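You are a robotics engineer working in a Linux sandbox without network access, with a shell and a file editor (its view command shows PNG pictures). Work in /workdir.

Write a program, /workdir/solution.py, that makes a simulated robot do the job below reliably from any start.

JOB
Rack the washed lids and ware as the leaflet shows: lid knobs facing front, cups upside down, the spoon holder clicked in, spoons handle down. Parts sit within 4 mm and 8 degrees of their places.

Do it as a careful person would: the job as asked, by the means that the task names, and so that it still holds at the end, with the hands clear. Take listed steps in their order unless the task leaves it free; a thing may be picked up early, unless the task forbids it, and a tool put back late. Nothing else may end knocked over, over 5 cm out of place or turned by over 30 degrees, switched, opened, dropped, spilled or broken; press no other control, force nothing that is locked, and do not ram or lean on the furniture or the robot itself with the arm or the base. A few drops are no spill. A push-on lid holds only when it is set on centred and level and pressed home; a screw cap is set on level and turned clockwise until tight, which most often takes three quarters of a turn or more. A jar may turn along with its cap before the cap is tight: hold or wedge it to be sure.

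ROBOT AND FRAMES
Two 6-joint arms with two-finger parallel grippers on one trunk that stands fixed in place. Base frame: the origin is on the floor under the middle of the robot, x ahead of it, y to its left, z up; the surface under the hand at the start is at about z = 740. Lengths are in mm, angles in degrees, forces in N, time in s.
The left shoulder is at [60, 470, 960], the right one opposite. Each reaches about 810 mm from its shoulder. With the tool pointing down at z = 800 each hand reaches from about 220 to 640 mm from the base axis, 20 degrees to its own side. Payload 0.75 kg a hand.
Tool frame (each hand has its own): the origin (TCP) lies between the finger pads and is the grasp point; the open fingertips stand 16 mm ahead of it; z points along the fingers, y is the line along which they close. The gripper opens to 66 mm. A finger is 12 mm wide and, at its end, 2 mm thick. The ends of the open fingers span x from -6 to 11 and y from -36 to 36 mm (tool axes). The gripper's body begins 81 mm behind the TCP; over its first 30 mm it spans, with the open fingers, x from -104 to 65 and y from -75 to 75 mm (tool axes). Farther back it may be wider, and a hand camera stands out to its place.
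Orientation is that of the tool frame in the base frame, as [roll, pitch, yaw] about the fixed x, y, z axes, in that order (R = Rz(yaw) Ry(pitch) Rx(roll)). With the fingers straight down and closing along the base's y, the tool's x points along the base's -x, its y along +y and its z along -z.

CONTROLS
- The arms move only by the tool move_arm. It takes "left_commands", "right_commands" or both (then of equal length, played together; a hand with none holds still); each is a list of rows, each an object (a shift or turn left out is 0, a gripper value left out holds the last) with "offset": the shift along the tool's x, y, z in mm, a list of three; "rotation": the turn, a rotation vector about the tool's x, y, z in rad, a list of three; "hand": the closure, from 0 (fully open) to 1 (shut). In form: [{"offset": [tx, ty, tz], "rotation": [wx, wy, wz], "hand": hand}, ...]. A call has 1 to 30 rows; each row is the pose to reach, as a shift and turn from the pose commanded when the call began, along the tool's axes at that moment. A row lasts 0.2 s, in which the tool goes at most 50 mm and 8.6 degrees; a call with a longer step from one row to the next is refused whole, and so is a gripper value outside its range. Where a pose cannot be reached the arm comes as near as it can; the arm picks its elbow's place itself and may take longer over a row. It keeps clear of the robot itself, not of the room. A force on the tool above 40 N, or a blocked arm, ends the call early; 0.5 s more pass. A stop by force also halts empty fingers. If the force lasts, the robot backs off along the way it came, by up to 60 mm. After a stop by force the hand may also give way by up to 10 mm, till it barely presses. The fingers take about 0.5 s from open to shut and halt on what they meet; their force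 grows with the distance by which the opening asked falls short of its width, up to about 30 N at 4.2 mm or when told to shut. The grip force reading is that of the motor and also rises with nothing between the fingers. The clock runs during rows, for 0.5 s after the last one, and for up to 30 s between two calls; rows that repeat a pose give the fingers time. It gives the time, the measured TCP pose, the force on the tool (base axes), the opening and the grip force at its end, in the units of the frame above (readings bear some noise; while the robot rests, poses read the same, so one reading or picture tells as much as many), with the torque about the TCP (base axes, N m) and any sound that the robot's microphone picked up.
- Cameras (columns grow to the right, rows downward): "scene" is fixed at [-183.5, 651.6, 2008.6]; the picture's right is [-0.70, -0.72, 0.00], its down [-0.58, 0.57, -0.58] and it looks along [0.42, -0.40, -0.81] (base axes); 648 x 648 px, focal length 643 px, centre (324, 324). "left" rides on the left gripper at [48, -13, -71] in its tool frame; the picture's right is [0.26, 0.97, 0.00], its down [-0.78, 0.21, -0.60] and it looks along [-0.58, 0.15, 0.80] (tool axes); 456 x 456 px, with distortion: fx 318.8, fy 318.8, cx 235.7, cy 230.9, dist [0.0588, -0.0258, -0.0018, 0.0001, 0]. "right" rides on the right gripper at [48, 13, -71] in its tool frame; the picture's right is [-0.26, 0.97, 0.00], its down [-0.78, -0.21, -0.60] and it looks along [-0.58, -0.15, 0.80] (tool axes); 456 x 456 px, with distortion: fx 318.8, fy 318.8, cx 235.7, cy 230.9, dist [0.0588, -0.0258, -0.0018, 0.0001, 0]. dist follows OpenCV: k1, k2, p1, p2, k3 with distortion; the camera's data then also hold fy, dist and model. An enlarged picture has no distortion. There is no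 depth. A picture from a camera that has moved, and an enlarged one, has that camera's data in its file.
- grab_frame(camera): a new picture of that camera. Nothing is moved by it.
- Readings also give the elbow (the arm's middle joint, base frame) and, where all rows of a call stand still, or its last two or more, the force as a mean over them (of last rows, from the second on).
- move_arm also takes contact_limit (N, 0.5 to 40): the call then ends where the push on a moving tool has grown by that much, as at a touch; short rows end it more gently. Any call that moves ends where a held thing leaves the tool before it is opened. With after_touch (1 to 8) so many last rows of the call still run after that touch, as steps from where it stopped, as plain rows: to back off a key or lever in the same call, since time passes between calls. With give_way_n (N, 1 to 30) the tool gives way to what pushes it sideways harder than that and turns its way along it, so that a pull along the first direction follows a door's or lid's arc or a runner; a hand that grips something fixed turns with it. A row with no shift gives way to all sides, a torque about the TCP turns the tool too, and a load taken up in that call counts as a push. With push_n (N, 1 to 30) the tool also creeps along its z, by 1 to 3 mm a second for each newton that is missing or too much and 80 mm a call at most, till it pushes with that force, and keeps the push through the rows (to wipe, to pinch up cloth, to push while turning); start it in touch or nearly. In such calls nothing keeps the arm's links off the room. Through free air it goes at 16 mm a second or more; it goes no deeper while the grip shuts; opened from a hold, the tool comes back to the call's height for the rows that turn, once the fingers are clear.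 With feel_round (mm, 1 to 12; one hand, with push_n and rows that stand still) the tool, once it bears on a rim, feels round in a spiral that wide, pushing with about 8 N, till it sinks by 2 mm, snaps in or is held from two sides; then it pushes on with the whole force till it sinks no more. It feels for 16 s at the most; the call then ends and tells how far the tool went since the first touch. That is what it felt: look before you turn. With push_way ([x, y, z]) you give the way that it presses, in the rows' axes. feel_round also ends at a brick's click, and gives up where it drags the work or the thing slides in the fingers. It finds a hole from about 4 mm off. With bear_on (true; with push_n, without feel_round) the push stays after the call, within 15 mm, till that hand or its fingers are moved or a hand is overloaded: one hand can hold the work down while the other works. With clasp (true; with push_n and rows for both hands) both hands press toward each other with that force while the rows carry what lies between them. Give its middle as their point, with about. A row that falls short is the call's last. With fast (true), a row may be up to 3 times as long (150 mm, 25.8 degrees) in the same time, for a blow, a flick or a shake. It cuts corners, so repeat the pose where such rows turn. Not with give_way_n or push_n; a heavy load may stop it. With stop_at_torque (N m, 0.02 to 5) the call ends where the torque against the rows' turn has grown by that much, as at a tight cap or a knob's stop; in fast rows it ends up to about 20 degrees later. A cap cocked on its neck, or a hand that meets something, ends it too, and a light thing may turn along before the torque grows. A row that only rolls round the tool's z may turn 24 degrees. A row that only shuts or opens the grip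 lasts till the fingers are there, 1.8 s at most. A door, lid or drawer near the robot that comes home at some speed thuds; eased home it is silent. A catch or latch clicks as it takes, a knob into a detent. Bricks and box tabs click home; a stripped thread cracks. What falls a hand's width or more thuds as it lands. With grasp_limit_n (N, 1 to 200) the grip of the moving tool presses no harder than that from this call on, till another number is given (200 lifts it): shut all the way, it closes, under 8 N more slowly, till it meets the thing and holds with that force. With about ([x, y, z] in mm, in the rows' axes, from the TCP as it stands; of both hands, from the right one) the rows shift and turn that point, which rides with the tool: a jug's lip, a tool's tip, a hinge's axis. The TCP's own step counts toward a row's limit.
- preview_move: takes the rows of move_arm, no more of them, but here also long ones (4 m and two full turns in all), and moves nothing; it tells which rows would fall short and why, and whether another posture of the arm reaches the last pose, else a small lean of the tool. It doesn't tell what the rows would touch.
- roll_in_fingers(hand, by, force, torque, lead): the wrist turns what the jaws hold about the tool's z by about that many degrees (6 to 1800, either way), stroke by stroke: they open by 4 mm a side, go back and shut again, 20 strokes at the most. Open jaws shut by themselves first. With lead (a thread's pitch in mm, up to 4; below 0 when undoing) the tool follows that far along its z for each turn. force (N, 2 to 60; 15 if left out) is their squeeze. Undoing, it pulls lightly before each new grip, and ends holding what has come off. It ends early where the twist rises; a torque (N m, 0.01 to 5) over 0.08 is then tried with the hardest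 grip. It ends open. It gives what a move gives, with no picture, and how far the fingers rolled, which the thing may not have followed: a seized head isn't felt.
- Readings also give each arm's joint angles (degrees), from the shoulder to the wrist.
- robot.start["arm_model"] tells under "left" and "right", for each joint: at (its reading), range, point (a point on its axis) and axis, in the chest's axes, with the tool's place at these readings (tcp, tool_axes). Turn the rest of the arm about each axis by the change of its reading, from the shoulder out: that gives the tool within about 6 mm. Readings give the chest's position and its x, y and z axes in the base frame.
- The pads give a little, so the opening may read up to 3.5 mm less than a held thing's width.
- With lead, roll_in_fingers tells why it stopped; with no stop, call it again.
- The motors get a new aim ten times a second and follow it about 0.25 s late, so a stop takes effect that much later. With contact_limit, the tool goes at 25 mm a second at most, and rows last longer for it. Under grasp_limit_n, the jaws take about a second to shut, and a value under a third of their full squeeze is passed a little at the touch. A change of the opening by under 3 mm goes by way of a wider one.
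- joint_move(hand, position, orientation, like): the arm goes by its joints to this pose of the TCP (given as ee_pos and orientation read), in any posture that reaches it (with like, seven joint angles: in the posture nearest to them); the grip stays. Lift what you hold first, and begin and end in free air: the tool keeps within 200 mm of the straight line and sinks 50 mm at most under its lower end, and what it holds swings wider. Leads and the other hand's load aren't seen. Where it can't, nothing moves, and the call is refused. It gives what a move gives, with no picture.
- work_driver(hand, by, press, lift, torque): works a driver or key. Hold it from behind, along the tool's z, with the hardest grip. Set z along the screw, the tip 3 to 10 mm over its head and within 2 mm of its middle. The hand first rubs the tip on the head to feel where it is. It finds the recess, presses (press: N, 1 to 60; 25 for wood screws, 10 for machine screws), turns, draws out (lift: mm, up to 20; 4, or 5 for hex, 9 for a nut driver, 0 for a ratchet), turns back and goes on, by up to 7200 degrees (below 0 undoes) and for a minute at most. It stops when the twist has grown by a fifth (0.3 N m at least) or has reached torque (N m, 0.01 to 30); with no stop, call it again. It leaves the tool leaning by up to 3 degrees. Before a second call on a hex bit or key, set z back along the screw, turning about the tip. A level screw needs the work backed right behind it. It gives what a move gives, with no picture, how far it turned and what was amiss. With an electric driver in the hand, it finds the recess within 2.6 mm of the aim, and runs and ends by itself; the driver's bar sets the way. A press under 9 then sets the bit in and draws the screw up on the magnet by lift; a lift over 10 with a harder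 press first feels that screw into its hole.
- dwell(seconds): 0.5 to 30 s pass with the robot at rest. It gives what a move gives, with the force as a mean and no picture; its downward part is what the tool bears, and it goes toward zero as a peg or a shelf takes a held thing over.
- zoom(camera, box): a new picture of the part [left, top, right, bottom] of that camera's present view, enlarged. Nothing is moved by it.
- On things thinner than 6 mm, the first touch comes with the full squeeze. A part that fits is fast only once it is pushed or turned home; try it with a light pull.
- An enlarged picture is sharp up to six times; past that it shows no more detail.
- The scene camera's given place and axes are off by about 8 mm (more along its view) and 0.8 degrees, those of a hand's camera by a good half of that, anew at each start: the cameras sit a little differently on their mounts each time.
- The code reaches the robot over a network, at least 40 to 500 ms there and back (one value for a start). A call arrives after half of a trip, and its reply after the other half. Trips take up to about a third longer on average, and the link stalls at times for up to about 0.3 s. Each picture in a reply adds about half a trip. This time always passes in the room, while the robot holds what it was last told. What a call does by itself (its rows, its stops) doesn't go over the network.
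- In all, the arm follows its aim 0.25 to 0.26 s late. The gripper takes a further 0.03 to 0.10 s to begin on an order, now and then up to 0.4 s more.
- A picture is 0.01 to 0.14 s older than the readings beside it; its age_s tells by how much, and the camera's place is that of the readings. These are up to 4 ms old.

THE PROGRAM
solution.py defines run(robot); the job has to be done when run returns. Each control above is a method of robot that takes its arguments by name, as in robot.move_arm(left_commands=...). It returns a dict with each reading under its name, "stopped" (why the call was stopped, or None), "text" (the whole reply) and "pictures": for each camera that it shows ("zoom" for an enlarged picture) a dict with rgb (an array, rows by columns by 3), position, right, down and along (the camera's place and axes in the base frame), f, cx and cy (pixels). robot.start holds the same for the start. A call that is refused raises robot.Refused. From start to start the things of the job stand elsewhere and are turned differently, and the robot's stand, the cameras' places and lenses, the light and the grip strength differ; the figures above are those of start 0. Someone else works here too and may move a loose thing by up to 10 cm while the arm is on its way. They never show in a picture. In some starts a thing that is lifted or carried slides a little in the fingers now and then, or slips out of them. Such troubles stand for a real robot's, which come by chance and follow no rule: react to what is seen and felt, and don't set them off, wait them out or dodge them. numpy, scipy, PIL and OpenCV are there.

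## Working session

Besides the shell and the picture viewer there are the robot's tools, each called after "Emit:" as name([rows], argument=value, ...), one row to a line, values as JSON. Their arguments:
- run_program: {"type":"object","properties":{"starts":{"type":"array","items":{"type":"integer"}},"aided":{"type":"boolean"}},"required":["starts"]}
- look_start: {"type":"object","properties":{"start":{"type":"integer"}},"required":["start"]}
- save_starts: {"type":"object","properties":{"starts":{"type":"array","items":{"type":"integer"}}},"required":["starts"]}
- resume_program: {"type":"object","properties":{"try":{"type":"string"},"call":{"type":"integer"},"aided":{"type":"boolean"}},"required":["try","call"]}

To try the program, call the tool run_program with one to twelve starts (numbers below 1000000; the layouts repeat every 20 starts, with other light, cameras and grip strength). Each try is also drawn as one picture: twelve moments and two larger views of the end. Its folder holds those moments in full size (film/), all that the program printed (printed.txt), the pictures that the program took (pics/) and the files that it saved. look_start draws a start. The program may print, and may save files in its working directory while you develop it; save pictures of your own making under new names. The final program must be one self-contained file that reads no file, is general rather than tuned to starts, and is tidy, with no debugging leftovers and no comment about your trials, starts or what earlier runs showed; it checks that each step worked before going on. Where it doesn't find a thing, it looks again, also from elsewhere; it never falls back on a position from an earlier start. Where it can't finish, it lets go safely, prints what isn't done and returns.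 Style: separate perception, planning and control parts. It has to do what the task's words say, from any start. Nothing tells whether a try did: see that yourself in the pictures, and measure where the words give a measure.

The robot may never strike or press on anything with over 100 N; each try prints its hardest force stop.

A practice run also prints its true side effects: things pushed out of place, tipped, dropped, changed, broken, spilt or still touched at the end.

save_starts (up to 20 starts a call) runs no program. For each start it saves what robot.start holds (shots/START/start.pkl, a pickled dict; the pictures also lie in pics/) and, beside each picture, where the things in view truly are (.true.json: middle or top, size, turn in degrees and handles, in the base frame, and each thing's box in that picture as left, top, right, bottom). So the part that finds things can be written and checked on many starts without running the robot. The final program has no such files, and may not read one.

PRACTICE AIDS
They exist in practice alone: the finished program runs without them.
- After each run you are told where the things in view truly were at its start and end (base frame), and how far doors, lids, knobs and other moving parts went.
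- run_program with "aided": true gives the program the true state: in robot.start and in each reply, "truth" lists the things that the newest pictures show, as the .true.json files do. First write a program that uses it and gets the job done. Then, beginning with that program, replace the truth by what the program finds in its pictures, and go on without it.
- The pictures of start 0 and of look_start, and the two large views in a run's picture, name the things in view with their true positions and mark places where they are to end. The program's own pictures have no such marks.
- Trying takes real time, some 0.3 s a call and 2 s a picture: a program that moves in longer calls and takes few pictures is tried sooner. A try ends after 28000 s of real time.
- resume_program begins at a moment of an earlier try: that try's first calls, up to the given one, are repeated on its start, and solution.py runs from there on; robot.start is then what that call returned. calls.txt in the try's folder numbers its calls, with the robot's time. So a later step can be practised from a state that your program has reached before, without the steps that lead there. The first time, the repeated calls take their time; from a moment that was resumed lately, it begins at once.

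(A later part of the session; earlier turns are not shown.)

```bash
cd /workdir/dev; cat src/30_things.py; cat src/55_grips.py
```

```text
# ======================================================================================================================
# Measures of the things. A thing's frame has z up and its origin in the middle of its foot; a spoon's lies in its middle,
# with x towards its bowl and z out of its hollow.
# ======================================================================================================================

class Shape:
    """What a thing looks like and what room it takes.

    lines:  samples of its edges: point, tangent, the normals of the two faces, whether it shows as a crease, and shade
            (1 where the thing is lighter than what lies beside it, -1 where darker, 0 where that is not known).
    flanks: its cones, whose outline depends on the eye: start, end, both radii, number of samples and shade.
    solids and balls: its bulk at rest and when carried; core: what of it hides its own edges.
    """

    def __init__(self, parts, solids, balls=None, core=None):
        self.lines = np.vstack([lines for lines, _ in parts])
        self.flanks = [flank for _, flanks in parts for flank in flanks]
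        self.solids, self.balls, self.core = solids, balls, core or Solids()

    def edges(self, eye):
        """The edges that an eye in the shape's frame sees: points, tangents, outward directions, shades, and which are outline."""
        lines = self.lines
        first, second = (((eye - lines[:, :3]) * lines[:, k:k + 3]).sum(1) > 0 for k in (6, 9))
        outward = lines[:, 9:12] + lines[:, 6:9] * (1 - lines[:, 12:13] * (first == second)[:, None])
        rows = [np.c_[lines[:, :6], outward, lines[:, 13], first != second][(first != second) | (first & (lines[:, 12] > 0))]]
        for start, end, low, high, count, shade in self.flanks:
            axis, length = unit(end - start), norm(end - start)
            level = (eye - start) @ axis
            toward = eye - start - level * axis
            cosine = (low + (high - low) * level / length) / max(norm(toward), 1e-6)
            for sign in (-1, 1) if abs(cosine) < 0.95 else ():
                out = cosine * unit(toward) + sign * math.sqrt(1 - cosine ** 2) * np.cross(axis, unit(toward))
                foot, head = start + low * out, end + high * out
                points = foot + ((np.arange(count) + 0.5) / count)[:, None] * (head - foot)
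                rows.append(np.c_[points, np.tile(np.r_[unit(head - foot), np.cross(unit(head - foot), np.cross(out, axis)), shade, 1], (count, 1))])
        rows = np.vstack(rows)
        rows = rows[~self.core.hide(eye, rows[:, :3] + 0.5 * rows[:, 6:9] + 2 * unit(eye - rows[:, :3]))]
        return rows[:, :3], rows[:, 3:6], rows[:, 6:9], rows[:, 9], rows[:, 10]


def edge_samples(points, tangents, first, second, crease, shade):
    return np.column_stack([np.broadcast_to(v, np.shape(points)) for v in (points, tangents, first, second)]
                           + [np.full(len(points), float(v)) for v in (crease, shade)])


def lathe(profile, creases=(), shade=0, centre=(0, 0, 0), density=1.0):
    """The edges of a turned body. Its profile of (radius, height) runs upward on the outside."""
    profile, centre = np.array(profile, float), np.array(centre, float)
    steps = np.diff(profile, axis=0)
    normals = unit(steps[:, ::-1] * [1, -1])
    lines = [np.zeros((0, 14))]
    for i in range(1, len(profile) - 1):
        if i in creases or steps[i] @ normals[i - 1] < 0:
            out = circle(int(density * np.clip(1.5 * profile[i, 0], 24, 96)))
            first, second = (out * n[0] + EZ * n[1] for n in normals[i - 1:i + 1])
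            lines.append(edge_samples(centre + out * profile[i, 0] + EZ * profile[i, 1], np.cross(EZ, out), first, second,
                                      i in creases, shade))
    flanks = [(centre + EZ * a[1], centre + EZ * b[1], a[0], b[0], round(density * norm(b - a) / 5), shade)
              for a, b in zip(profile, profile[1:]) if b[1] - a[1] > 1.5 and density * norm(b - a) > 4]
    return np.vstack(lines), flanks


def flat_outline(corners, spacing, shade=0, both_sides=False):
    """The edges of an upward face, whose corners run anticlockwise."""
    corners, lines = np.array(corners, float), []
    for a, b in zip(corners, np.roll(corners, -1, 0)):
        count = max(1, round(norm(b - a) / spacing))
        points, out = a + ((np.arange(count) + 0.5) / count)[:, None] * (b - a), np.cross(unit(b - a), EZ)
        lines.append(edge_samples(points, unit(b - a), EZ, -EZ if both_sides else out, True, shade))
    return np.vstack(lines), []


def box_top(corner, opposite, spacing, shade=0):
    (x0, y0, _), (x1, y1, z) = np.minimum(corner, opposite), np.maximum(corner, opposite)
    return flat_outline([[x0, y0, z], [x1, y0, z], [x1, y1, z], [x0, y1, z]], spacing, shade)


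# The rack's x points to the back and its y to the left; its origin lies on the counter under its middle.
RACK_FLOOR, RAIL_TOP, RAIL_SPREAD, SLOT_Y, BAR_THICKNESS = 14.0, 26.5, 35.0, 87.0, 6.0
SLOTS = [(111.8, 30.0, 77.0, 30.8, 92.7), (49.8, 21.0, 75.0, 30.6, 90.6),  # x, distance of the two bars,
         (-15.2, 21.0, 63.0, 29.3, 77.4), (-80.3, 21.0, 51.0, 27.5, 63.7)]  # half length, top of bars, top of posts
TALL_PEGS = [(51.7, -53.2), (51.7, -139.3), (-28.3, -139.3)]
SHORT_PEGS = [(-103.3, -53.3), (-103.3, -139.8)]
SEAT = np.array([115.8, -99.2, 0.0])
SEAT_TOP = 22.7


def make_rack():
    boxes, rods = [], []
    for x, spacing, half, bar, post in SLOTS:
        for u in (x - spacing / 2, x + spacing / 2):
            boxes.append(([u - BAR_THICKNESS / 2, SLOT_Y - half, 6], [u + BAR_THICKNESS / 2, SLOT_Y + half, bar]))
            rods += [([u, SLOT_Y + v, bar - 8], [u, SLOT_Y + v, post], 3.05, 10) for v in (-half, half)]
    boxes += [([-110, SLOT_Y + v - 2, 6], [131, SLOT_Y + v + 2, RAIL_TOP]) for v in (-RAIL_SPREAD, RAIL_SPREAD)]
    for end in (-1, 1):
        boxes.append((SEAT + [-17.8, end * 71.25, 6], SEAT + [17.8, end * 74.85, SEAT_TOP]))
        boxes += [(SEAT + [u * 14.2, end * 49.8, 6], SEAT + [u * 17.8, end * 71.25, SEAT_TOP]) for u in (-1, 1)]
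    for pegs, foot, shoulder, level, top, count in ((TALL_PEGS, 16.0, 10.8, 59.2, 67.0, 8), (SHORT_PEGS, 17.7, 13.8, 28.0, 35.4, 3)):
        for (x, y), way in itertools.product(pegs, (EX, EY, -EX, -EY)):
            rods.append(([x, y, 15] + foot * way, [x, y, level] + shoulder * way, 2.5, count))
            rods.append(([x, y, top] + way, [x, y, top] + 7 * way, 2.5, 2))
    parts = [box_top(a, b, 6, 1) for a, b in boxes]
    parts.append((np.zeros((0, 14)), [(np.array(a, float), np.array(b, float), r, r, count, 1) for a, b, r, count in rods]))
    wires = Solids.join([Solids.box(a, b) for a, b in boxes] + [Solids.rod(a, b, r) for a, b, r, _ in rods])
    walls = Solids.join([Solids.box([s * 141, -190, 0], [s * 150, 190, 36]) for s in (-1, 1)]
                        + [Solids.box([-150, s * 181, 0], [150, s * 190, 36]) for s in (-1, 1)])
    return Shape(parts, wires + walls, core=wires + walls.grown(-1))


def make_lid(radius, height):
    rim = [(radius - 12, 2.8), (radius - 0.6, 2.9), (radius, 5), (radius - 0.6, 6.9), (radius - 12, 7)]
    lip = [(radius - 20, 0), (radius - 14, 0.1), (radius - 14, 2.8)]
    dome = [(radius - 20, 7)] + [(r, 9 + (height - 39) * (1 - (r * r - 280) / ((radius - 21.5) ** 2 - 280)))
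                                 for r in np.linspace(radius - 21.5, 16.7, 4)]
    knob = [(r, height - d) for r, d in ((16.7, 29.7), (16.7, 25.7), (11, 21), (11, 14.4), (20.3, 8.8), (20.5, 6), (20.2, 3.6), (14, 0.9), (0, 0))]
    head = Solids.disc(20.5, height - 10.5, height - 1) + Solids.disc(11, 20, height - 10) + Solids.disc(16.7, 10, height - 24)
    steel = Solids.disc(radius, 2.8, 7) + Solids.disc(radius - 14, 0, 7) + Solids.disc(radius - 22, 5, 11) + Solids.disc(0.5 * radius, 8, height - 33)
    balls = np.vstack([ball_ring(radius - 2.2, 5, 2.2, 72), ball_ring(radius - 17.5, 3.5, 3.5, 36), ball_ring(0.45 * radius, 9, 8, 12),
                       ball_ring(14, height - 6, 6.5, 10), [[0, 0, height - 24, 14]]])
    return Shape([lathe(rim), lathe(lip), lathe(dome), lathe(knob, shade=-1, density=2)], head + steel, balls, (head + steel).grown(-1.2))


def make_cup(mouth, shoulder, top, height):
    """A tumbler or a bowl, upside down."""
    levels = np.linspace(0, height, round(height / 12) + 1)
    radii = np.interp(levels, [0, height - 2.6], [mouth, shoulder])
    solids = Solids.join(Solids.disc((r0 + r1) / 2, z0, z1) for r0, r1, z0, z1 in zip(radii, radii[1:], levels, levels[1:]))
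    balls = np.vstack([ball_ring(r - 4, np.clip(z, 4, height - 4), 4, 18) for r, z in zip(radii, levels)])
    profile = [(0, 0), (mouth, 0), (shoulder, height - 2.6), (top, height), (0, height)]
    return Shape([lathe(profile, creases=(2, 3), density=1.5)], solids, balls)


def make_plate():
    profile = [(0, 0), (79.5, 0), (83, 2.7), (88, 15.9), (85, 16), (80.2, 3), (0, 3)]
    wall = Solids.join(Solids.box([82, -10, 0], [88, 10, 16]).moved(rot_z(a)) for a in range(0, 360, 12))
    balls = np.vstack([ball_ring(80, 3, 3, 64), ball_ring(85, 13, 3, 64), ball_ring(60, 4, 4, 24), ball_ring(30, 4, 4, 12)])
    lines, _ = lathe(profile, creases=(3, 4), density=1.5)
    return Shape([(lines, [])], Solids.disc(83, 0, 3) + wall, balls, Solids.disc(81, 0.5, 3) + Solids.disc(83, 3, 6))


TUBES = (-54.0, -18.0, 18.0, 54.0)
HOLDER_HEIGHT, HOLDER_BASE, TUBE_FLOOR = 66.0, 8.0, 6.8


def make_holder():
    tube = [(12.6, HOLDER_BASE + 2), (12.6, 65), (11, HOLDER_HEIGHT), (7.75, 62.4), (7.75, 60)]
    parts = [lathe(tube, creases=(1, 3), centre=(x, 0, 0)) for x in TUBES]
    for lines, _ in parts:
        lines[:, 6:12] = np.tile(unit(lines[:, 6:9] + lines[:, 9:12] + 3 * EZ), 2)
    foot = [[-70.3, -13.4], [70.3, -13.4], [70.3, 13.4], [-70.3, 13.4]]
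    lower, _ = flat_outline(np.c_[foot, np.full(4, 0.5)], 5)
    lower[:, 6:9], lower[:, 12] = -EZ, 0
    parts += [flat_outline(np.c_[foot, np.full(4, HOLDER_BASE - 0.4)], 5), (lower, [])]
    tubes = Solids.join(Solids.rod([x, 0, 0], [x, 0, HOLDER_HEIGHT], 12.6) for x in TUBES)
    rest = Solids.box([-70.5, -13.5, 0], [70.5, 13.5, HOLDER_BASE]) + Solids.box([-54, -2, 0], [54, 2, 62])
    balls = np.vstack([np.c_[grid(TUBES, [0], [20, 37, 54]), np.full(12, 12.6)],
                       np.c_[grid(np.linspace(-66.5, 66.5, 12), [-9.5, 9.5], [4]), np.full(24, 4)]])
    return Shape(parts, tubes + rest, balls, (tubes.moved(shift(z=-4)) + rest).grown(-0.5))


SPOON_HALF = 70.5


def make_spoon():
    handle = [(29, 3.2), (0, 4.3), (-67, 4.3), (-SPOON_HALF, 1.2)]
    angles = np.radians(np.linspace(-158, 158, 32))
    bowl = np.c_[50 + 20.5 * np.cos(angles), 13.3 * np.sin(angles)]
    corners = np.c_[np.vstack([handle, np.array(handle[::-1]) * [1, -1], bowl]), np.repeat([0, 0.6], [8, 32])]
    solids = Solids.box([-SPOON_HALF, -4.3, -1], [30, 4.3, 1]) + Solids.rod([45, 0, -4], [45, 0, 2], 13.3) \
        + Solids.rod([58, 0, -4], [58, 0, 2], 12.3)
    balls = np.vstack([np.c_[grid(np.linspace(-68.5, 28, 17), [-2.3, 2.3], [0]), np.full(34, 2)],
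                       np.c_[(bowl[::2] - [50, 0]) * 0.82 + [50, 0], np.zeros(16), np.full(16, 3)]])
    return Shape([flat_outline(corners, 3.5, both_sides=True)], solids, balls)


RACK = make_rack()
RACK_POINTS = grid([-110, 0, 125], [-150, -50, 50, 150], [35])
LID_SIZES = {"large lid": (86.0, 54.2), "medium lid": (74.0, 51.8), "small lid": (62.0, 49.4)}
CUP_SIZES = {"tumbler": (31.0, 23.25, 20.0, 85.0), "bowl": (29.0, 24.9, 22.0, 34.0)}
SHAPES = {"plate": make_plate(), "holder": make_holder(), "spoon": make_spoon(),
          **{kind: make_lid(*size) for kind, size in LID_SIZES.items()},
          **{kind: make_cup(*size) for kind, size in CUP_SIZES.items()}}
COUNTER, TRAY = 740.0, 4.0
REST_HEIGHTS = {"spoon": 15.0, "tumbler": 2.0, "bowl": 2.0}  # a spoon lies on rails, a cup on a tray or beside it

# The parts that show best from above: their heights over the thing's foot, and the headings that look different.
MARK_LEVELS = {"plate": (15,), "holder": (64,), "spoon": (0,), "tumbler": (84,), "bowl": (33,),
               **{kind: (5, height - 6) for kind, (_, height) in LID_SIZES.items()}}
HEADINGS = {"holder": range(0, 180, 4), "spoon": range(0, 360, 4)}
USUAL_SUPPORT = 0.72  # the share of a thing's edges that a picture has to show
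LEAST_SUPPORT = {"tumbler": 0.55, "bowl": 0.58, "spoon": 0.76, "holder": 0.77}  # bare steel mirrors what lies beside it
WARE = {"plate": 1, "large lid": 1, "medium lid": 1, "small lid": 1, "holder": 1, "spoon": 4, "tumbler": 3, "bowl": 2}


class Place:
    """Where a thing is to go, as a pose in the rack's frame, and from how high it is let down there.

    play:    the greatest misfit with which it is seated; neat: the greatest that is not worth a touch-up.
    aims:    the poses at which it may be let go, the best first, and costs: what speaks against each.
    entry:   a height just over the narrowest part of its way down, and seated: one that it only gets below once it is in.
    press:   how far the hand aims below where the thing comes to bear.
    """

    def __init__(self, kind, name, pose, play, rise, entry, seated=3.5, press=0.0, aims=None, costs=0.0, neat=None):
        self.kind, self.name, self.pose, self.play, self.neat = kind, name, pose, play, neat or play
        self.rise, self.entry, self.seated, self.press = rise, entry, seated, press
        self.aims, self.costs = pose[None] if aims is None else aims, costs

    def misfit(self, pose):
        """The three offsets, the lean and the twist of a thing at a pose in the rack's frame; a spoon's at its handle's end."""
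        axis, point = (0, -SPOON_HALF * EX) if self.kind == "spoon" else (2, 0 * EZ)
        twist = to_twist(inverse(self.pose) @ pose)[3] if self.kind == "spoon" else 0.0
        return np.r_[apply(pose, point) - apply(self.pose, point), angle_between(pose[:3, axis], self.pose[:3, axis]), twist]

    def holds(self, pose, neatly=False):
        return bool((abs(self.misfit(pose)) < (self.neat if neatly else self.play)).all())


def slot_place(number, kind, radius, thickness, rise, nearer):
    """What stands on edge falls against one side of its slot. It is set down nearer to that side, so that it falls less."""
    height = RAIL_TOP + math.sqrt(radius ** 2 - (RAIL_SPREAD - 2) ** 2)
    pose = shift(SLOTS[number][0] + thickness / 2, SLOT_Y - 0.5, height) @ rot_y(-90)
    return Place(kind, f"slot {number + 1}", pose, (12, 4, 5, 19, 180), rise, 14.0, aims=shift(nearer) @ pose[None])


def tube_place(number, foot):
    """A spoon is set down leaning the way it will rest. It leans aside or is turned only to give the hand room."""
    upright = rot_y(-90) @ shift(SPOON_HALF)
    aside, turned = grid([0, 3], [0, -6, 6, -20, 20, -40, 40, -65, 65, 90]).T
    aims = foot @ rot_z(turned) @ shift(2.5) @ rot_y(3.0) @ rot_x(aside) @ upright
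    costs = aside / 10 + abs(turned) / 40 + 3 * (abs(turned) > 8)
    return Place("spoon", f"tube {number + 1}", foot @ upright, (8.5, 8.5, 4.5, 15, 180), 70, 7.0, 3.5, 5.0, aims, costs, (3.5, 3.5, 4.5, 7.2, 8))


def leaflet_places():
    """The places in the leaflet's order."""
    places = [slot_place(0, "plate", 87.5, 16.0, 55, 2.0)]
    places += [slot_place(i + 1, kind, radius, 7.0, 55 - 5 * i, -2.0) for i, (kind, (radius, _)) in enumerate(LID_SIZES.items())]
    seat = shift(*SEAT) @ shift(z=RACK_FLOOR)
    places.append(Place("holder", "seat", seat @ rot_z(90), (2.5, 2.5, 7.6, 5.5, 180), 25, 11.5, 8.0, 3.5))
    places += [tube_place(i, seat @ shift(0, y, TUBE_FLOOR)) for i, y in enumerate(TUBES[::-1])]
    for kind, name, pegs, rise in (("tumbler", "tall peg", TALL_PEGS, 68), ("bowl", "short peg", SHORT_PEGS, 38)):
        places += [Place(kind, f"{name} {i + 1}", shift(x, y, RACK_FLOOR), (9, 9, 4, 8, 180), rise, 6.0, 3.5, 1.0, neat=(2, 2, 3.5, 5, 180))
                   for i, (x, y) in enumerate(pegs)]
    return places


class Grips:
    """The ways to hold one kind of thing, and the turns that leave it looking the same.

    Each way has a tool pose in the thing's frame, a cost, the width that it spans and the opening that it needs.
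    """

    def __init__(self, choices, spins):
        self.tools, self.costs, self.widths, self.openings = (np.array(column) for column in zip(*choices))
        self.spins = np.array(spins)


def pinches(point, depth, tilts, width, opening, cost=0.0, stance=np.eye(4)):
    """Tool poses from above that close along y on a point, depth behind the fingertips, tilted about y."""
    return [(shift(*point) @ stance @ rot_y(tilt) @ DOWN @ rot_z(flip) @ shift(-PAD_MIDDLE, 0, depth - FINGERTIP),
             cost + (tilt / 55) ** 2, width, opening) for tilt in tilts for flip in (0, 180)]


def make_grips():
    round_spins = rot_z(np.arange(0, 360, 8))
    grips = {kind: Grips(pinches([0, 0, height - 6], 9, (0, 12, 24, 36, 48), 41, 62), round_spins)
             for kind, (_, height) in LID_SIZES.items()}
    grips["tumbler"] = Grips(pinches([0, 0, 72], 8, (0, 15, 30, 40, 48, 56, 64, 72, 85), 49, 66), round_spins)
    grips["bowl"] = Grips(pinches([0, 0, 23], 9, (0, 15, 30, 42, 55), 53, 66), round_spins)
    wall = [pinch for tilt in range(-40, 41, 10)
            for pinch in pinches([0, 82.3, 5 + 5 * abs(math.sin(tilt * DEG))], 0, [tilt], 3.5, 16, 0, rot_x(-20.5))]
    grips["plate"] = Grips(wall, round_spins)
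    tubes = pinches([18, 0, 52], 9, range(-30, 46, 15), 25, 44)
    for azimuth in (-25, 0, 25):
        tubes += pinches([54, 0, 52], 9, (0, 15, 30, 42, 54), 25, 44, 0.6 + abs(azimuth) / 40, rot_z(azimuth))
    grips["holder"] = Grips(tubes, rot_z([0, 180]))
    handle = [pinch for x in (4, 10, 16) for pinch in pinches([x, 0, 0], 6, range(0, 51, 10), 8, 24)]
    across = pinches([51, 0, -1], 5.5, (20, 30, 38, 45, 60, 75), 26.5, 37, 1.0)
    flat = [pinch for sign in (-1, 1) for pinch in pinches([52, 0, -1], 5, (30, 45, 60, 75, 90), 6.5, 22, 0.5, rot_x(90 * sign))]
    grips["spoon"] = Grips(handle + across + flat, rot_x([0]))
    return grips


GRIPS = make_grips()
HOLDER_PRESSES = Grips([press for azimuth in range(0, 360, 30) for press in pinches([18, 0, 62], 0, (15, 28, 40, 50), 0, 0, 0, rot_z(azimuth))],
                       rot_z([0, 180]))  # shut fingers in the mouth of a middle tube
BACK_OFF, LIFT = 50.0, 40.0


class Hold:
    """How a thing sits in a hand: its pose in the tool frame, the fingers' width on it and the opening that frees it."""

    def __init__(self, thing, pose, width, opening):
        self.thing, self.pose, self.width, self.opening = thing, pose, width, opening

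    def grips(self):
        return Grips([(inverse(self.pose), 0.0, self.width, self.opening)], GRIPS[self.thing.kind].spins)


class Station:
    """Poses at which a thing may be taken or let go. The open hand comes and goes along its fingers, the load straight up and down."""

    def __init__(self, poses, obstacles, rise=LIFT, costs=0.0, place=None):
        self.poses, self.obstacles, self.rise, self.place = np.reshape(poses, (-1, 4, 4)), obstacles, rise, place
        self.costs = np.broadcast_to(costs, len(self.poses))
        self.taker = None  # for a station in the air: the one at which the other hand takes over

    def options(self, body, grips):
        """The tool poses for each grip, and their costs as far as the arm's reach goes."""
        tools = (self.poses[:, None] @ grips.spins).reshape(-1, 4, 4) @ grips.tools[:, None]
        ends = (tools, tools @ shift(z=-BACK_OFF), shift(z=self.rise) @ tools)
        strains = np.nan_to_num(np.max([strain(body.solve(end)) for end in ends], 0), nan=np.inf, posinf=np.inf)
        return tools, strains + np.repeat(self.costs, len(grips.spins))

    def crowding(self, body, tool, width, opening):
        """A cost for how near the arm comes to other things; infinite if it would touch one."""
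        gap = body.holding(opening).least_gap(body.line(tool, tool @ shift(z=-BACK_OFF), 25), self.obstacles, 0.5)
        if gap > 0.5:
            gap = min(gap, body.holding(width).least_gap(body.line(tool, shift(z=self.rise) @ tool, 25)[1:], self.obstacles, 0.5))
        return (max(10 - gap, 0) / 6) ** 2 if gap > 0.5 else np.inf


class Transfer:
    """A grip's cost, its tool pose at each of some stations, its width and its opening."""

    def __init__(self, cost=np.inf, tools=None, width=None, opening=None):
        self.cost, self.tools, self.width, self.opening = cost, tools, width, opening


def plan_transfer(body, grips, stations, worst=np.inf):
    """The best grip that serves all stations; one of infinite cost if none costs less than worst."""
    tools, costs = zip(*(station.options(body, grips) for station in stations))
    checked = set()
    while True:
        totals = grips.costs + sum(cost.min(1) for cost in costs)
        grip = totals.argmin()
        if totals[grip] >= worst:
            return Transfer()
        picks = [(k, grip, cost[grip].argmin()) for k, cost in enumerate(costs)]
        pending = [pick for pick in picks if pick not in checked]
        if not pending:
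            return Transfer(totals[grip], [tools[k][grip, i] for k, _, i in picks], grips.widths[grip], grips.openings[grip])
        k, _, i = pending[-1]
        costs[k][grip, i] += stations[k].crowding(body, tools[k][grip, i], grips.widths[grip], grips.openings[grip])
        checked.add(pending[-1])


def changeovers(room, thing, giver):
    """Stations at which an arm can leave a thing to be taken anew: free spots, and for the plate also the other hand."""
    obstacles = room.near_work([thing])
    stations = [Station(spot, obstacles) for spot in room.free_spots(thing) if thing.held or norm(spot - thing.pose) > 20]
    for x, y in grid([330, 400], [-80, 0, 80]) if thing.kind == "plate" else ():
        given, taken = (Station(shift(x, y, 250), obstacles + Solids.box([-500, y, 200], [900, y + 900 * sign, 900]), 0.0)
                        for sign in (MIRROR[giver], -MIRROR[giver]))
        given.taker = taken
        stations.append(given)
    return stations


def plan_leg(bodies, holds, room, thing, target):
    """The arm for the next leg of a thing's way to a station, and where that leg ends: there, or at a changeover."""
    def first_cost(side, end, worst):
        if thing.held:
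            return plan_transfer(bodies[side], holds[side].grips(), [end], worst).cost
        return plan_transfer(bodies[side], GRIPS[thing.kind], [start, end], worst).cost

    start, least, leg = Station(thing.pose, room.near_work([thing])), np.inf, (None, None)
    sides = [side for side in SIDES if not thing.held or holds[side] and holds[side].thing is thing]
    for side in sides:
        cost = first_cost(side, target, least)
        if cost < least:
            least, leg = cost, (side, target)
    extra = {"tumbler": 1.5, "plate": 2.5}.get(thing.kind, 10.0)
    for side in sides if least > extra else ():
        for end in changeovers(room, thing, side):
            cost = extra + first_cost(side, end, least - extra)
            if cost < least:
                cost += min(plan_transfer(bodies[taker], GRIPS[thing.kind], [end.taker or end, target], least - cost).cost
                            for taker in ([other(side)] if end.taker else SIDES))
            if cost < least:
                least, leg = cost, (side, end)
    return leg
```

```bash
cd /workdir/dev; cat dbg.py; cat hd.py; cat mk.py; cat build.sh; ls ../runs | tail -40
```

```text
import pickle, time, traceback, base64, zlib, builtins, sys
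_LOGF=open('trace.txt','w')
def trace(*a): builtins.print(*a,file=_LOGF,flush=True)
def print(*a): builtins.print(STEP[0],*a); trace('PRINT call',CALLS[0],*a)
np.set_printoptions(precision=1,suppress=True,linewidth=220)
LOG=[]; VIEWS=[]; QUIET=[True]; CALLS=[0]; CHECK={}; MOVES=[]; TRUTH=[]; SERVO=[]; STEP=['prep']; JOB=[]; LASTPIC=[None]; NOW=[0]; PLACES=leaflet_places(); GOES=[]
def vid(view): return view.id
def wrap(cls,name):
    def deco(f):
        old=getattr(cls,name); setattr(cls,name,lambda *a,**k:f(old,*a,**k))
    return deco
@wrap(Cameras,'take')
def _(old,self,name,*a,**k):
    v=old(self,name,*a,**k); v.id=len(VIEWS)
    VIEWS.append(dict(name=name,file=LASTPIC[0],call=CALLS[0],pic=dict(f=v.focal,cx=v.centre[0]+.5,cy=v.centre[1]+.5,dist=v.lens),pose=v.pose,blockers=(v.blockers.poses,v.blockers.halves,v.blockers.rounds))); return v
_OTH={}
def others_id(o):
    key=(o.poses.tobytes(),o.halves.tobytes())
    return _OTH.setdefault(hash(key),(o.poses,o.halves,o.rounds))
@wrap(Fit,'__init__')
def _(old,self,shape,guess,spread,views,others=Solids(),pivot=None,search=True,**k):
    old(self,shape,guess,spread,views,others,pivot,search,**k)
    kind=[k for k,s in SHAPES.items() if s is shape]; kind=kind[0] if kind else 'rack'; by=sys._getframe(2).f_code.co_name; by2=sys._getframe(3).f_code.co_name
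    if search or kind=='rack' or by2=='is_gone' and self.seen>.6 and self.support<.7:
        LOG.append(dict(kind=kind,guess=guess,spread=spread,views=[vid(v) for v in views],others=others_id(others),pivot=pivot,search=search,pose=self.pose,support=self.support,supports=self.supports,seen=self.seen,call=CALLS[0],by=by2,score=self.score))
        trace('  fit#%d'%(len(LOG)-1),'c%d'%CALLS[0],by2,kind,LOG[-1]['views'],'sup %.2f'%self.support,{k:int(100*v) for k,v in self.supports.items()},'seen %.1f'%self.seen,'tw',self.twist)
@wrap(Arm,'settle')
def _(old,self,tool,tol=1.0,points=np.zeros((1,3)),*a,**k):
    n=CALLS[0]; m0=self.miss(tool,points).mean(0); r=old(self,tool,tol,points,*a,**k); trace('  settle',m0,'->',self.miss(tool,points).mean(0),'%d calls'%(CALLS[0]-n)); return r
@wrap(Arm,'let_down')
def _(old,self,tool,heights,points,*a,**k):
    out=[]; sl=self.follow
    def slide(path):
        sl(path); t=self.body.tool(path[-1]); m=self.miss(t,points).mean(0); out.append('%.0f:(%.1f %.1f %.1f|%.0f)'%(t[2,3]-tool[2,3],*m,self.reply[self.side+'_ft_force'][2]))
    self.follow=slide
    try: r=old(self,tool,heights,points,*a,**k)
    finally: del self.follow; trace('  down c%d'%CALLS[0],' '.join(out))
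    return r
@wrap(Arm,'set_opening')
def _(old,self,o,**k):
    old(self,o,**k)
    if o==0: trace('  shut c%d %s: width %.1f force %.1f'%(CALLS[0],self.side,self.width,self.reply[self.side+'_gripper_force']),'az %.0f el %.0f'%(math.degrees(math.atan2(self.tool[1,2],self.tool[0,2])),math.degrees(math.asin(-self.tool[2,2]))),self.joints.round())
@wrap(Arm,'follow')
def _(old,self,path):
    j0=self.joints.copy()
    try: old(self,path)
    finally: SERVO.append(dict(call=CALLS[0],side=self.side,j0=j0,goal=path[-1],j1=self.joints.copy(),path=np.float32(path),n=len(path),width=self.width,held=(self.thing.kind,self.hold.pose) if self.thing else None))
for _n in ('seek','put_away','click_in','let_go','review','survey','calibrate','withdraw'):
    def _mk(n):
        @wrap(Job,n)
        def _(old,self,*a,**k):
            trace(' >',n,*[x for x in a if isinstance(x,str)],'c%d'%CALLS[0]); return old(self,*a,**k)
    _mk(_n)
@wrap(Job,'carry')
def _(old,self,side,station):
    trace(' > carry',side,'to',station.place.name if station.place else ('air' if station.taker else 'spot'),station.poses[0][:3,3],'c%d'%CALLS[0]); return old(self,side,station)
@wrap(Job,'recover')
def _(old,self,trouble):
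    trace(''.join(traceback.format_list([f for f in traceback.extract_tb(trouble.__traceback__) if f.name not in('_','<lambda>')][-3:])) if not isinstance(trouble,Setback) else '  in '+' '.join(f.name for f in traceback.extract_tb(trouble.__traceback__) if f.name not in('_','<lambda>'))); old(self,trouble)
class Proxy:
    def __init__(self,robot): self.robot=robot; self.start=robot.start; self.Refused=robot.Refused
    def __getattr__(self,name):
        def call(**k):
            r=getattr(self.robot,name)(**k); CALLS[0]+=1; t=r['text']; NOW[0]=r.get('time',NOW[0])
            MOVES.append((CALLS[0],name,list(k),{a:b for a,b in r.items() if a not in('pictures','truth','text')}))
            extra=[l for l in t.split('\n') if not l.startswith(('left_','right_','time','chest','left joints','right joints')) and l.strip() and name not in('zoom','grab_frame')]
            if name in('zoom','grab_frame'):
                LASTPIC[0]='%03d_%s.png'%(CALLS[0],'zoom' if name=='zoom' else k['camera'])
                if 'truth' in r: TRUTH.append((CALLS[0],r['truth']))
            if r.get('stopped') or any(w in t.lower() for w in ('heard','leant','reach')): trace('  !! call',CALLS[0],name,' / '.join(extra)[:200])
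            return r
        return call
def snapshot(job):
    A={s:dict({k:v for k,v in a.__dict__.items() if k not in('robot','calibration','hold','reply')},hold=dict(a.hold.__dict__,thing=job.room.things.index(a.thing)) if a.hold else None) for s,a in job.arms.items()}
    return zlib.compress(pickle.dumps(dict(call=CALLS[0],cal=job.calibration.__dict__,arms=A,scene=(job.cameras.scene_pose,job.cameras.scene_trusted),lenses={n:dict(p,rgb=np.zeros(np.shape(p['rgb']),np.uint8)) for n,p in job.cameras.lenses.items()},
        room={k:v for k,v in job.room.__dict__.items() if k!='things'},things=[(t.kind,{k:v for k,v in t.__dict__.items() if k not in('shape','place')},t.place.name if t.place else None) for t in job.room.things])))
def restore(robot,blob):
    d=pickle.loads(zlib.decompress(base64.b64decode(blob))); robot.start=dict(robot.start,pictures=d['lenses']); job=Job(robot); CALLS[0]=d['call']
    job.calibration.__dict__.update(d['cal']); job.room.__dict__.update(d['room']); job.cameras.scene_pose,job.cameras.scene_trusted=d['scene']
    for kind,dd,pl in d['things']:
        t=Thing(kind,dd['pose']); t.__dict__.update(dd); t.place=next((p for p in PLACES if p.name==pl),None); job.room.things.append(t)
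    for s,a in job.arms.items():
        e=d['arms'][s]; h=e.pop('hold',None); a.__dict__.update(e)
        if h: a.hold=Hold(**dict(h,thing=job.room.things[h['thing']]))
    return job
def dump():
    job=JOB[0]; pickle.dump(dict(views=VIEWS,fits=LOG,check=CHECK,moves=MOVES,truth=TRUTH,servo=SERVO,rack=job.room.rack,things=[(t.kind,t.pose,t.place.name if t.place else None) for t in job.room.things],shoulders={s:job.calibration.shoulder(s) for s in SIDES}),open('log.pkl','wb'))
@wrap(Job,'__init__')
def _(old,self,robot): old(self,robot); JOB[:]=[self]
@wrap(Job,'fill')
def _(old,self,place):
    i=[p.name for p in PLACES].index(place.name); STEP[0]='[%d]'%i; CHECK[i if i not in CHECK else i+100]=snapshot(self); dump(); trace('STEP',i,place.kind,'call',CALLS[0],'t %.0f cpu %.0f'%(NOW[0],time.process_time()))
    old(self,place); t=self.room.meant_for(place)
    if t:
        P=inverse(self.room.rack)@t.pose
        trace('  RESULT',i,place.name,'OK' if self.filled(place) else 'FAIL',place.misfit(P),'yaw %.0f'%math.degrees(math.atan2(-P[1,2],-P[0,2])) if place.kind=='spoon' else '')
_run=run
def run(robot):
    t0=time.time()
    try: _run(Proxy(robot))
    except Exception: print(traceback.format_exc()[-700:])
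    print('calls %d t %.0f cpu %.0f real %.0f'%(CALLS[0],NOW[0],time.process_time(),time.time()-t0)); dump()
from dv import *
import re
for d in sorted(glob.glob('/workdir/runs/029_start*')+glob.glob('/workdir/runs/03[01]_start*')):
    L=load(d.split('/')[-1]); M={m[0]:m[3] for m in L['moves']}; txt=open(d+'/trace.txt').read(); txt=txt[txt.index('STEP 4'):]; txt=txt[:txt.index('STEP 5')]
    c1=int(re.search(r'let_go \w+ c(\d+)',txt).group(1)); side=re.search(r'let_go (\w+)',txt).group(1); txt1=txt[:txt.index('let_go')]
    downs=[l for l in txt1.split('\n') if l.startswith('  down')]
    S=[s for s in L['servo'] if s['side']==side and s['call']<=c1 and s['held'] and s['held'][0]=='holder'][-4:]
    B=Body(side,L['shoulders'][side],20); out=''
    for s in S:
        P=inverse(L['rack']@leaflet_places()[4].pose@rot_z(-90))@B.tool(s['j1'])@s['held'][1]; 
        out+=' (%.1f %.1f %.1f t%.1f w%.1f f%.0f)'%(*P[:3,3],P[0,2]/DEG,s['width'],M[s['call']][side+'_ft_force'][2])
    f=[f for f in L['fits'] if f['kind']=='holder' and f['call']>c1][0]; P=inverse(L['rack']@leaflet_places()[4].pose@rot_z(-90))@f['pose']
    print(d[-3:],len(downs),out,'-> %.1f %.1f %.1f t%.0f'%(*P[:3,3],angle_between(P[:3,2],EZ)),'snap' if 'snap' in txt1 else '')
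"""mk.py: dev build; mk.py RUN KEY [extra.py]: build that resumes from a checkpoint"""
import sys,pickle,glob,base64,zlib,subprocess
extra=[a for a in sys.argv if a.endswith('.py')][1:]; A=[a for a in sys.argv if not a.endswith('.py')]
txt=''
if A:
    f=glob.glob('/workdir/runs/%s*/log.pkl'%A[0])[0]; b=pickle.load(open(f,'rb'))['check'][int(A[1])]
    print('try',f.split('/')[-2],'call',pickle.loads(zlib.decompress(b))['call'])
    txt='\ndef _run(robot):\n    job=restore(robot,%r); job.work_through(PLACES[:%s])\n'%(base64.b64encode(b).decode(),A[2] if len(A)>2 else 14)
open('/tmp/run.py','w').write(txt)
subprocess.run(['./build.sh','dbg.py',*extra,'/tmp/run.py'],cwd='/workdir/dev')
#!/bin/bash
# build.sh [extra files]: sources (+ development files) -> solution.py
cd /workdir/dev; cat src/*.py > lib.py; cat lib.py "$@" > ../solution.py; python3 -c "import ast;ast.parse(open('/workdir/solution.py').read())"
017_start3
018_start3
019_start3
020_start3
021_start3
022_start3
023_start3
024_start3
025_start3
026_start3
027_start3
028_start3
029_start100
029_start101
029_start102
029_start103
029_start104
029_start105
029_start106
029_start107
029_start108
029_start109
029_start110
029_start111
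030_start123
030_start124
030_start126
030_start128
030_start131
030_start132
030_start133
030_start134
030_start135
030_start136
030_start138
030_start139
031_start142
031_start145
031_start149
031_start157
```

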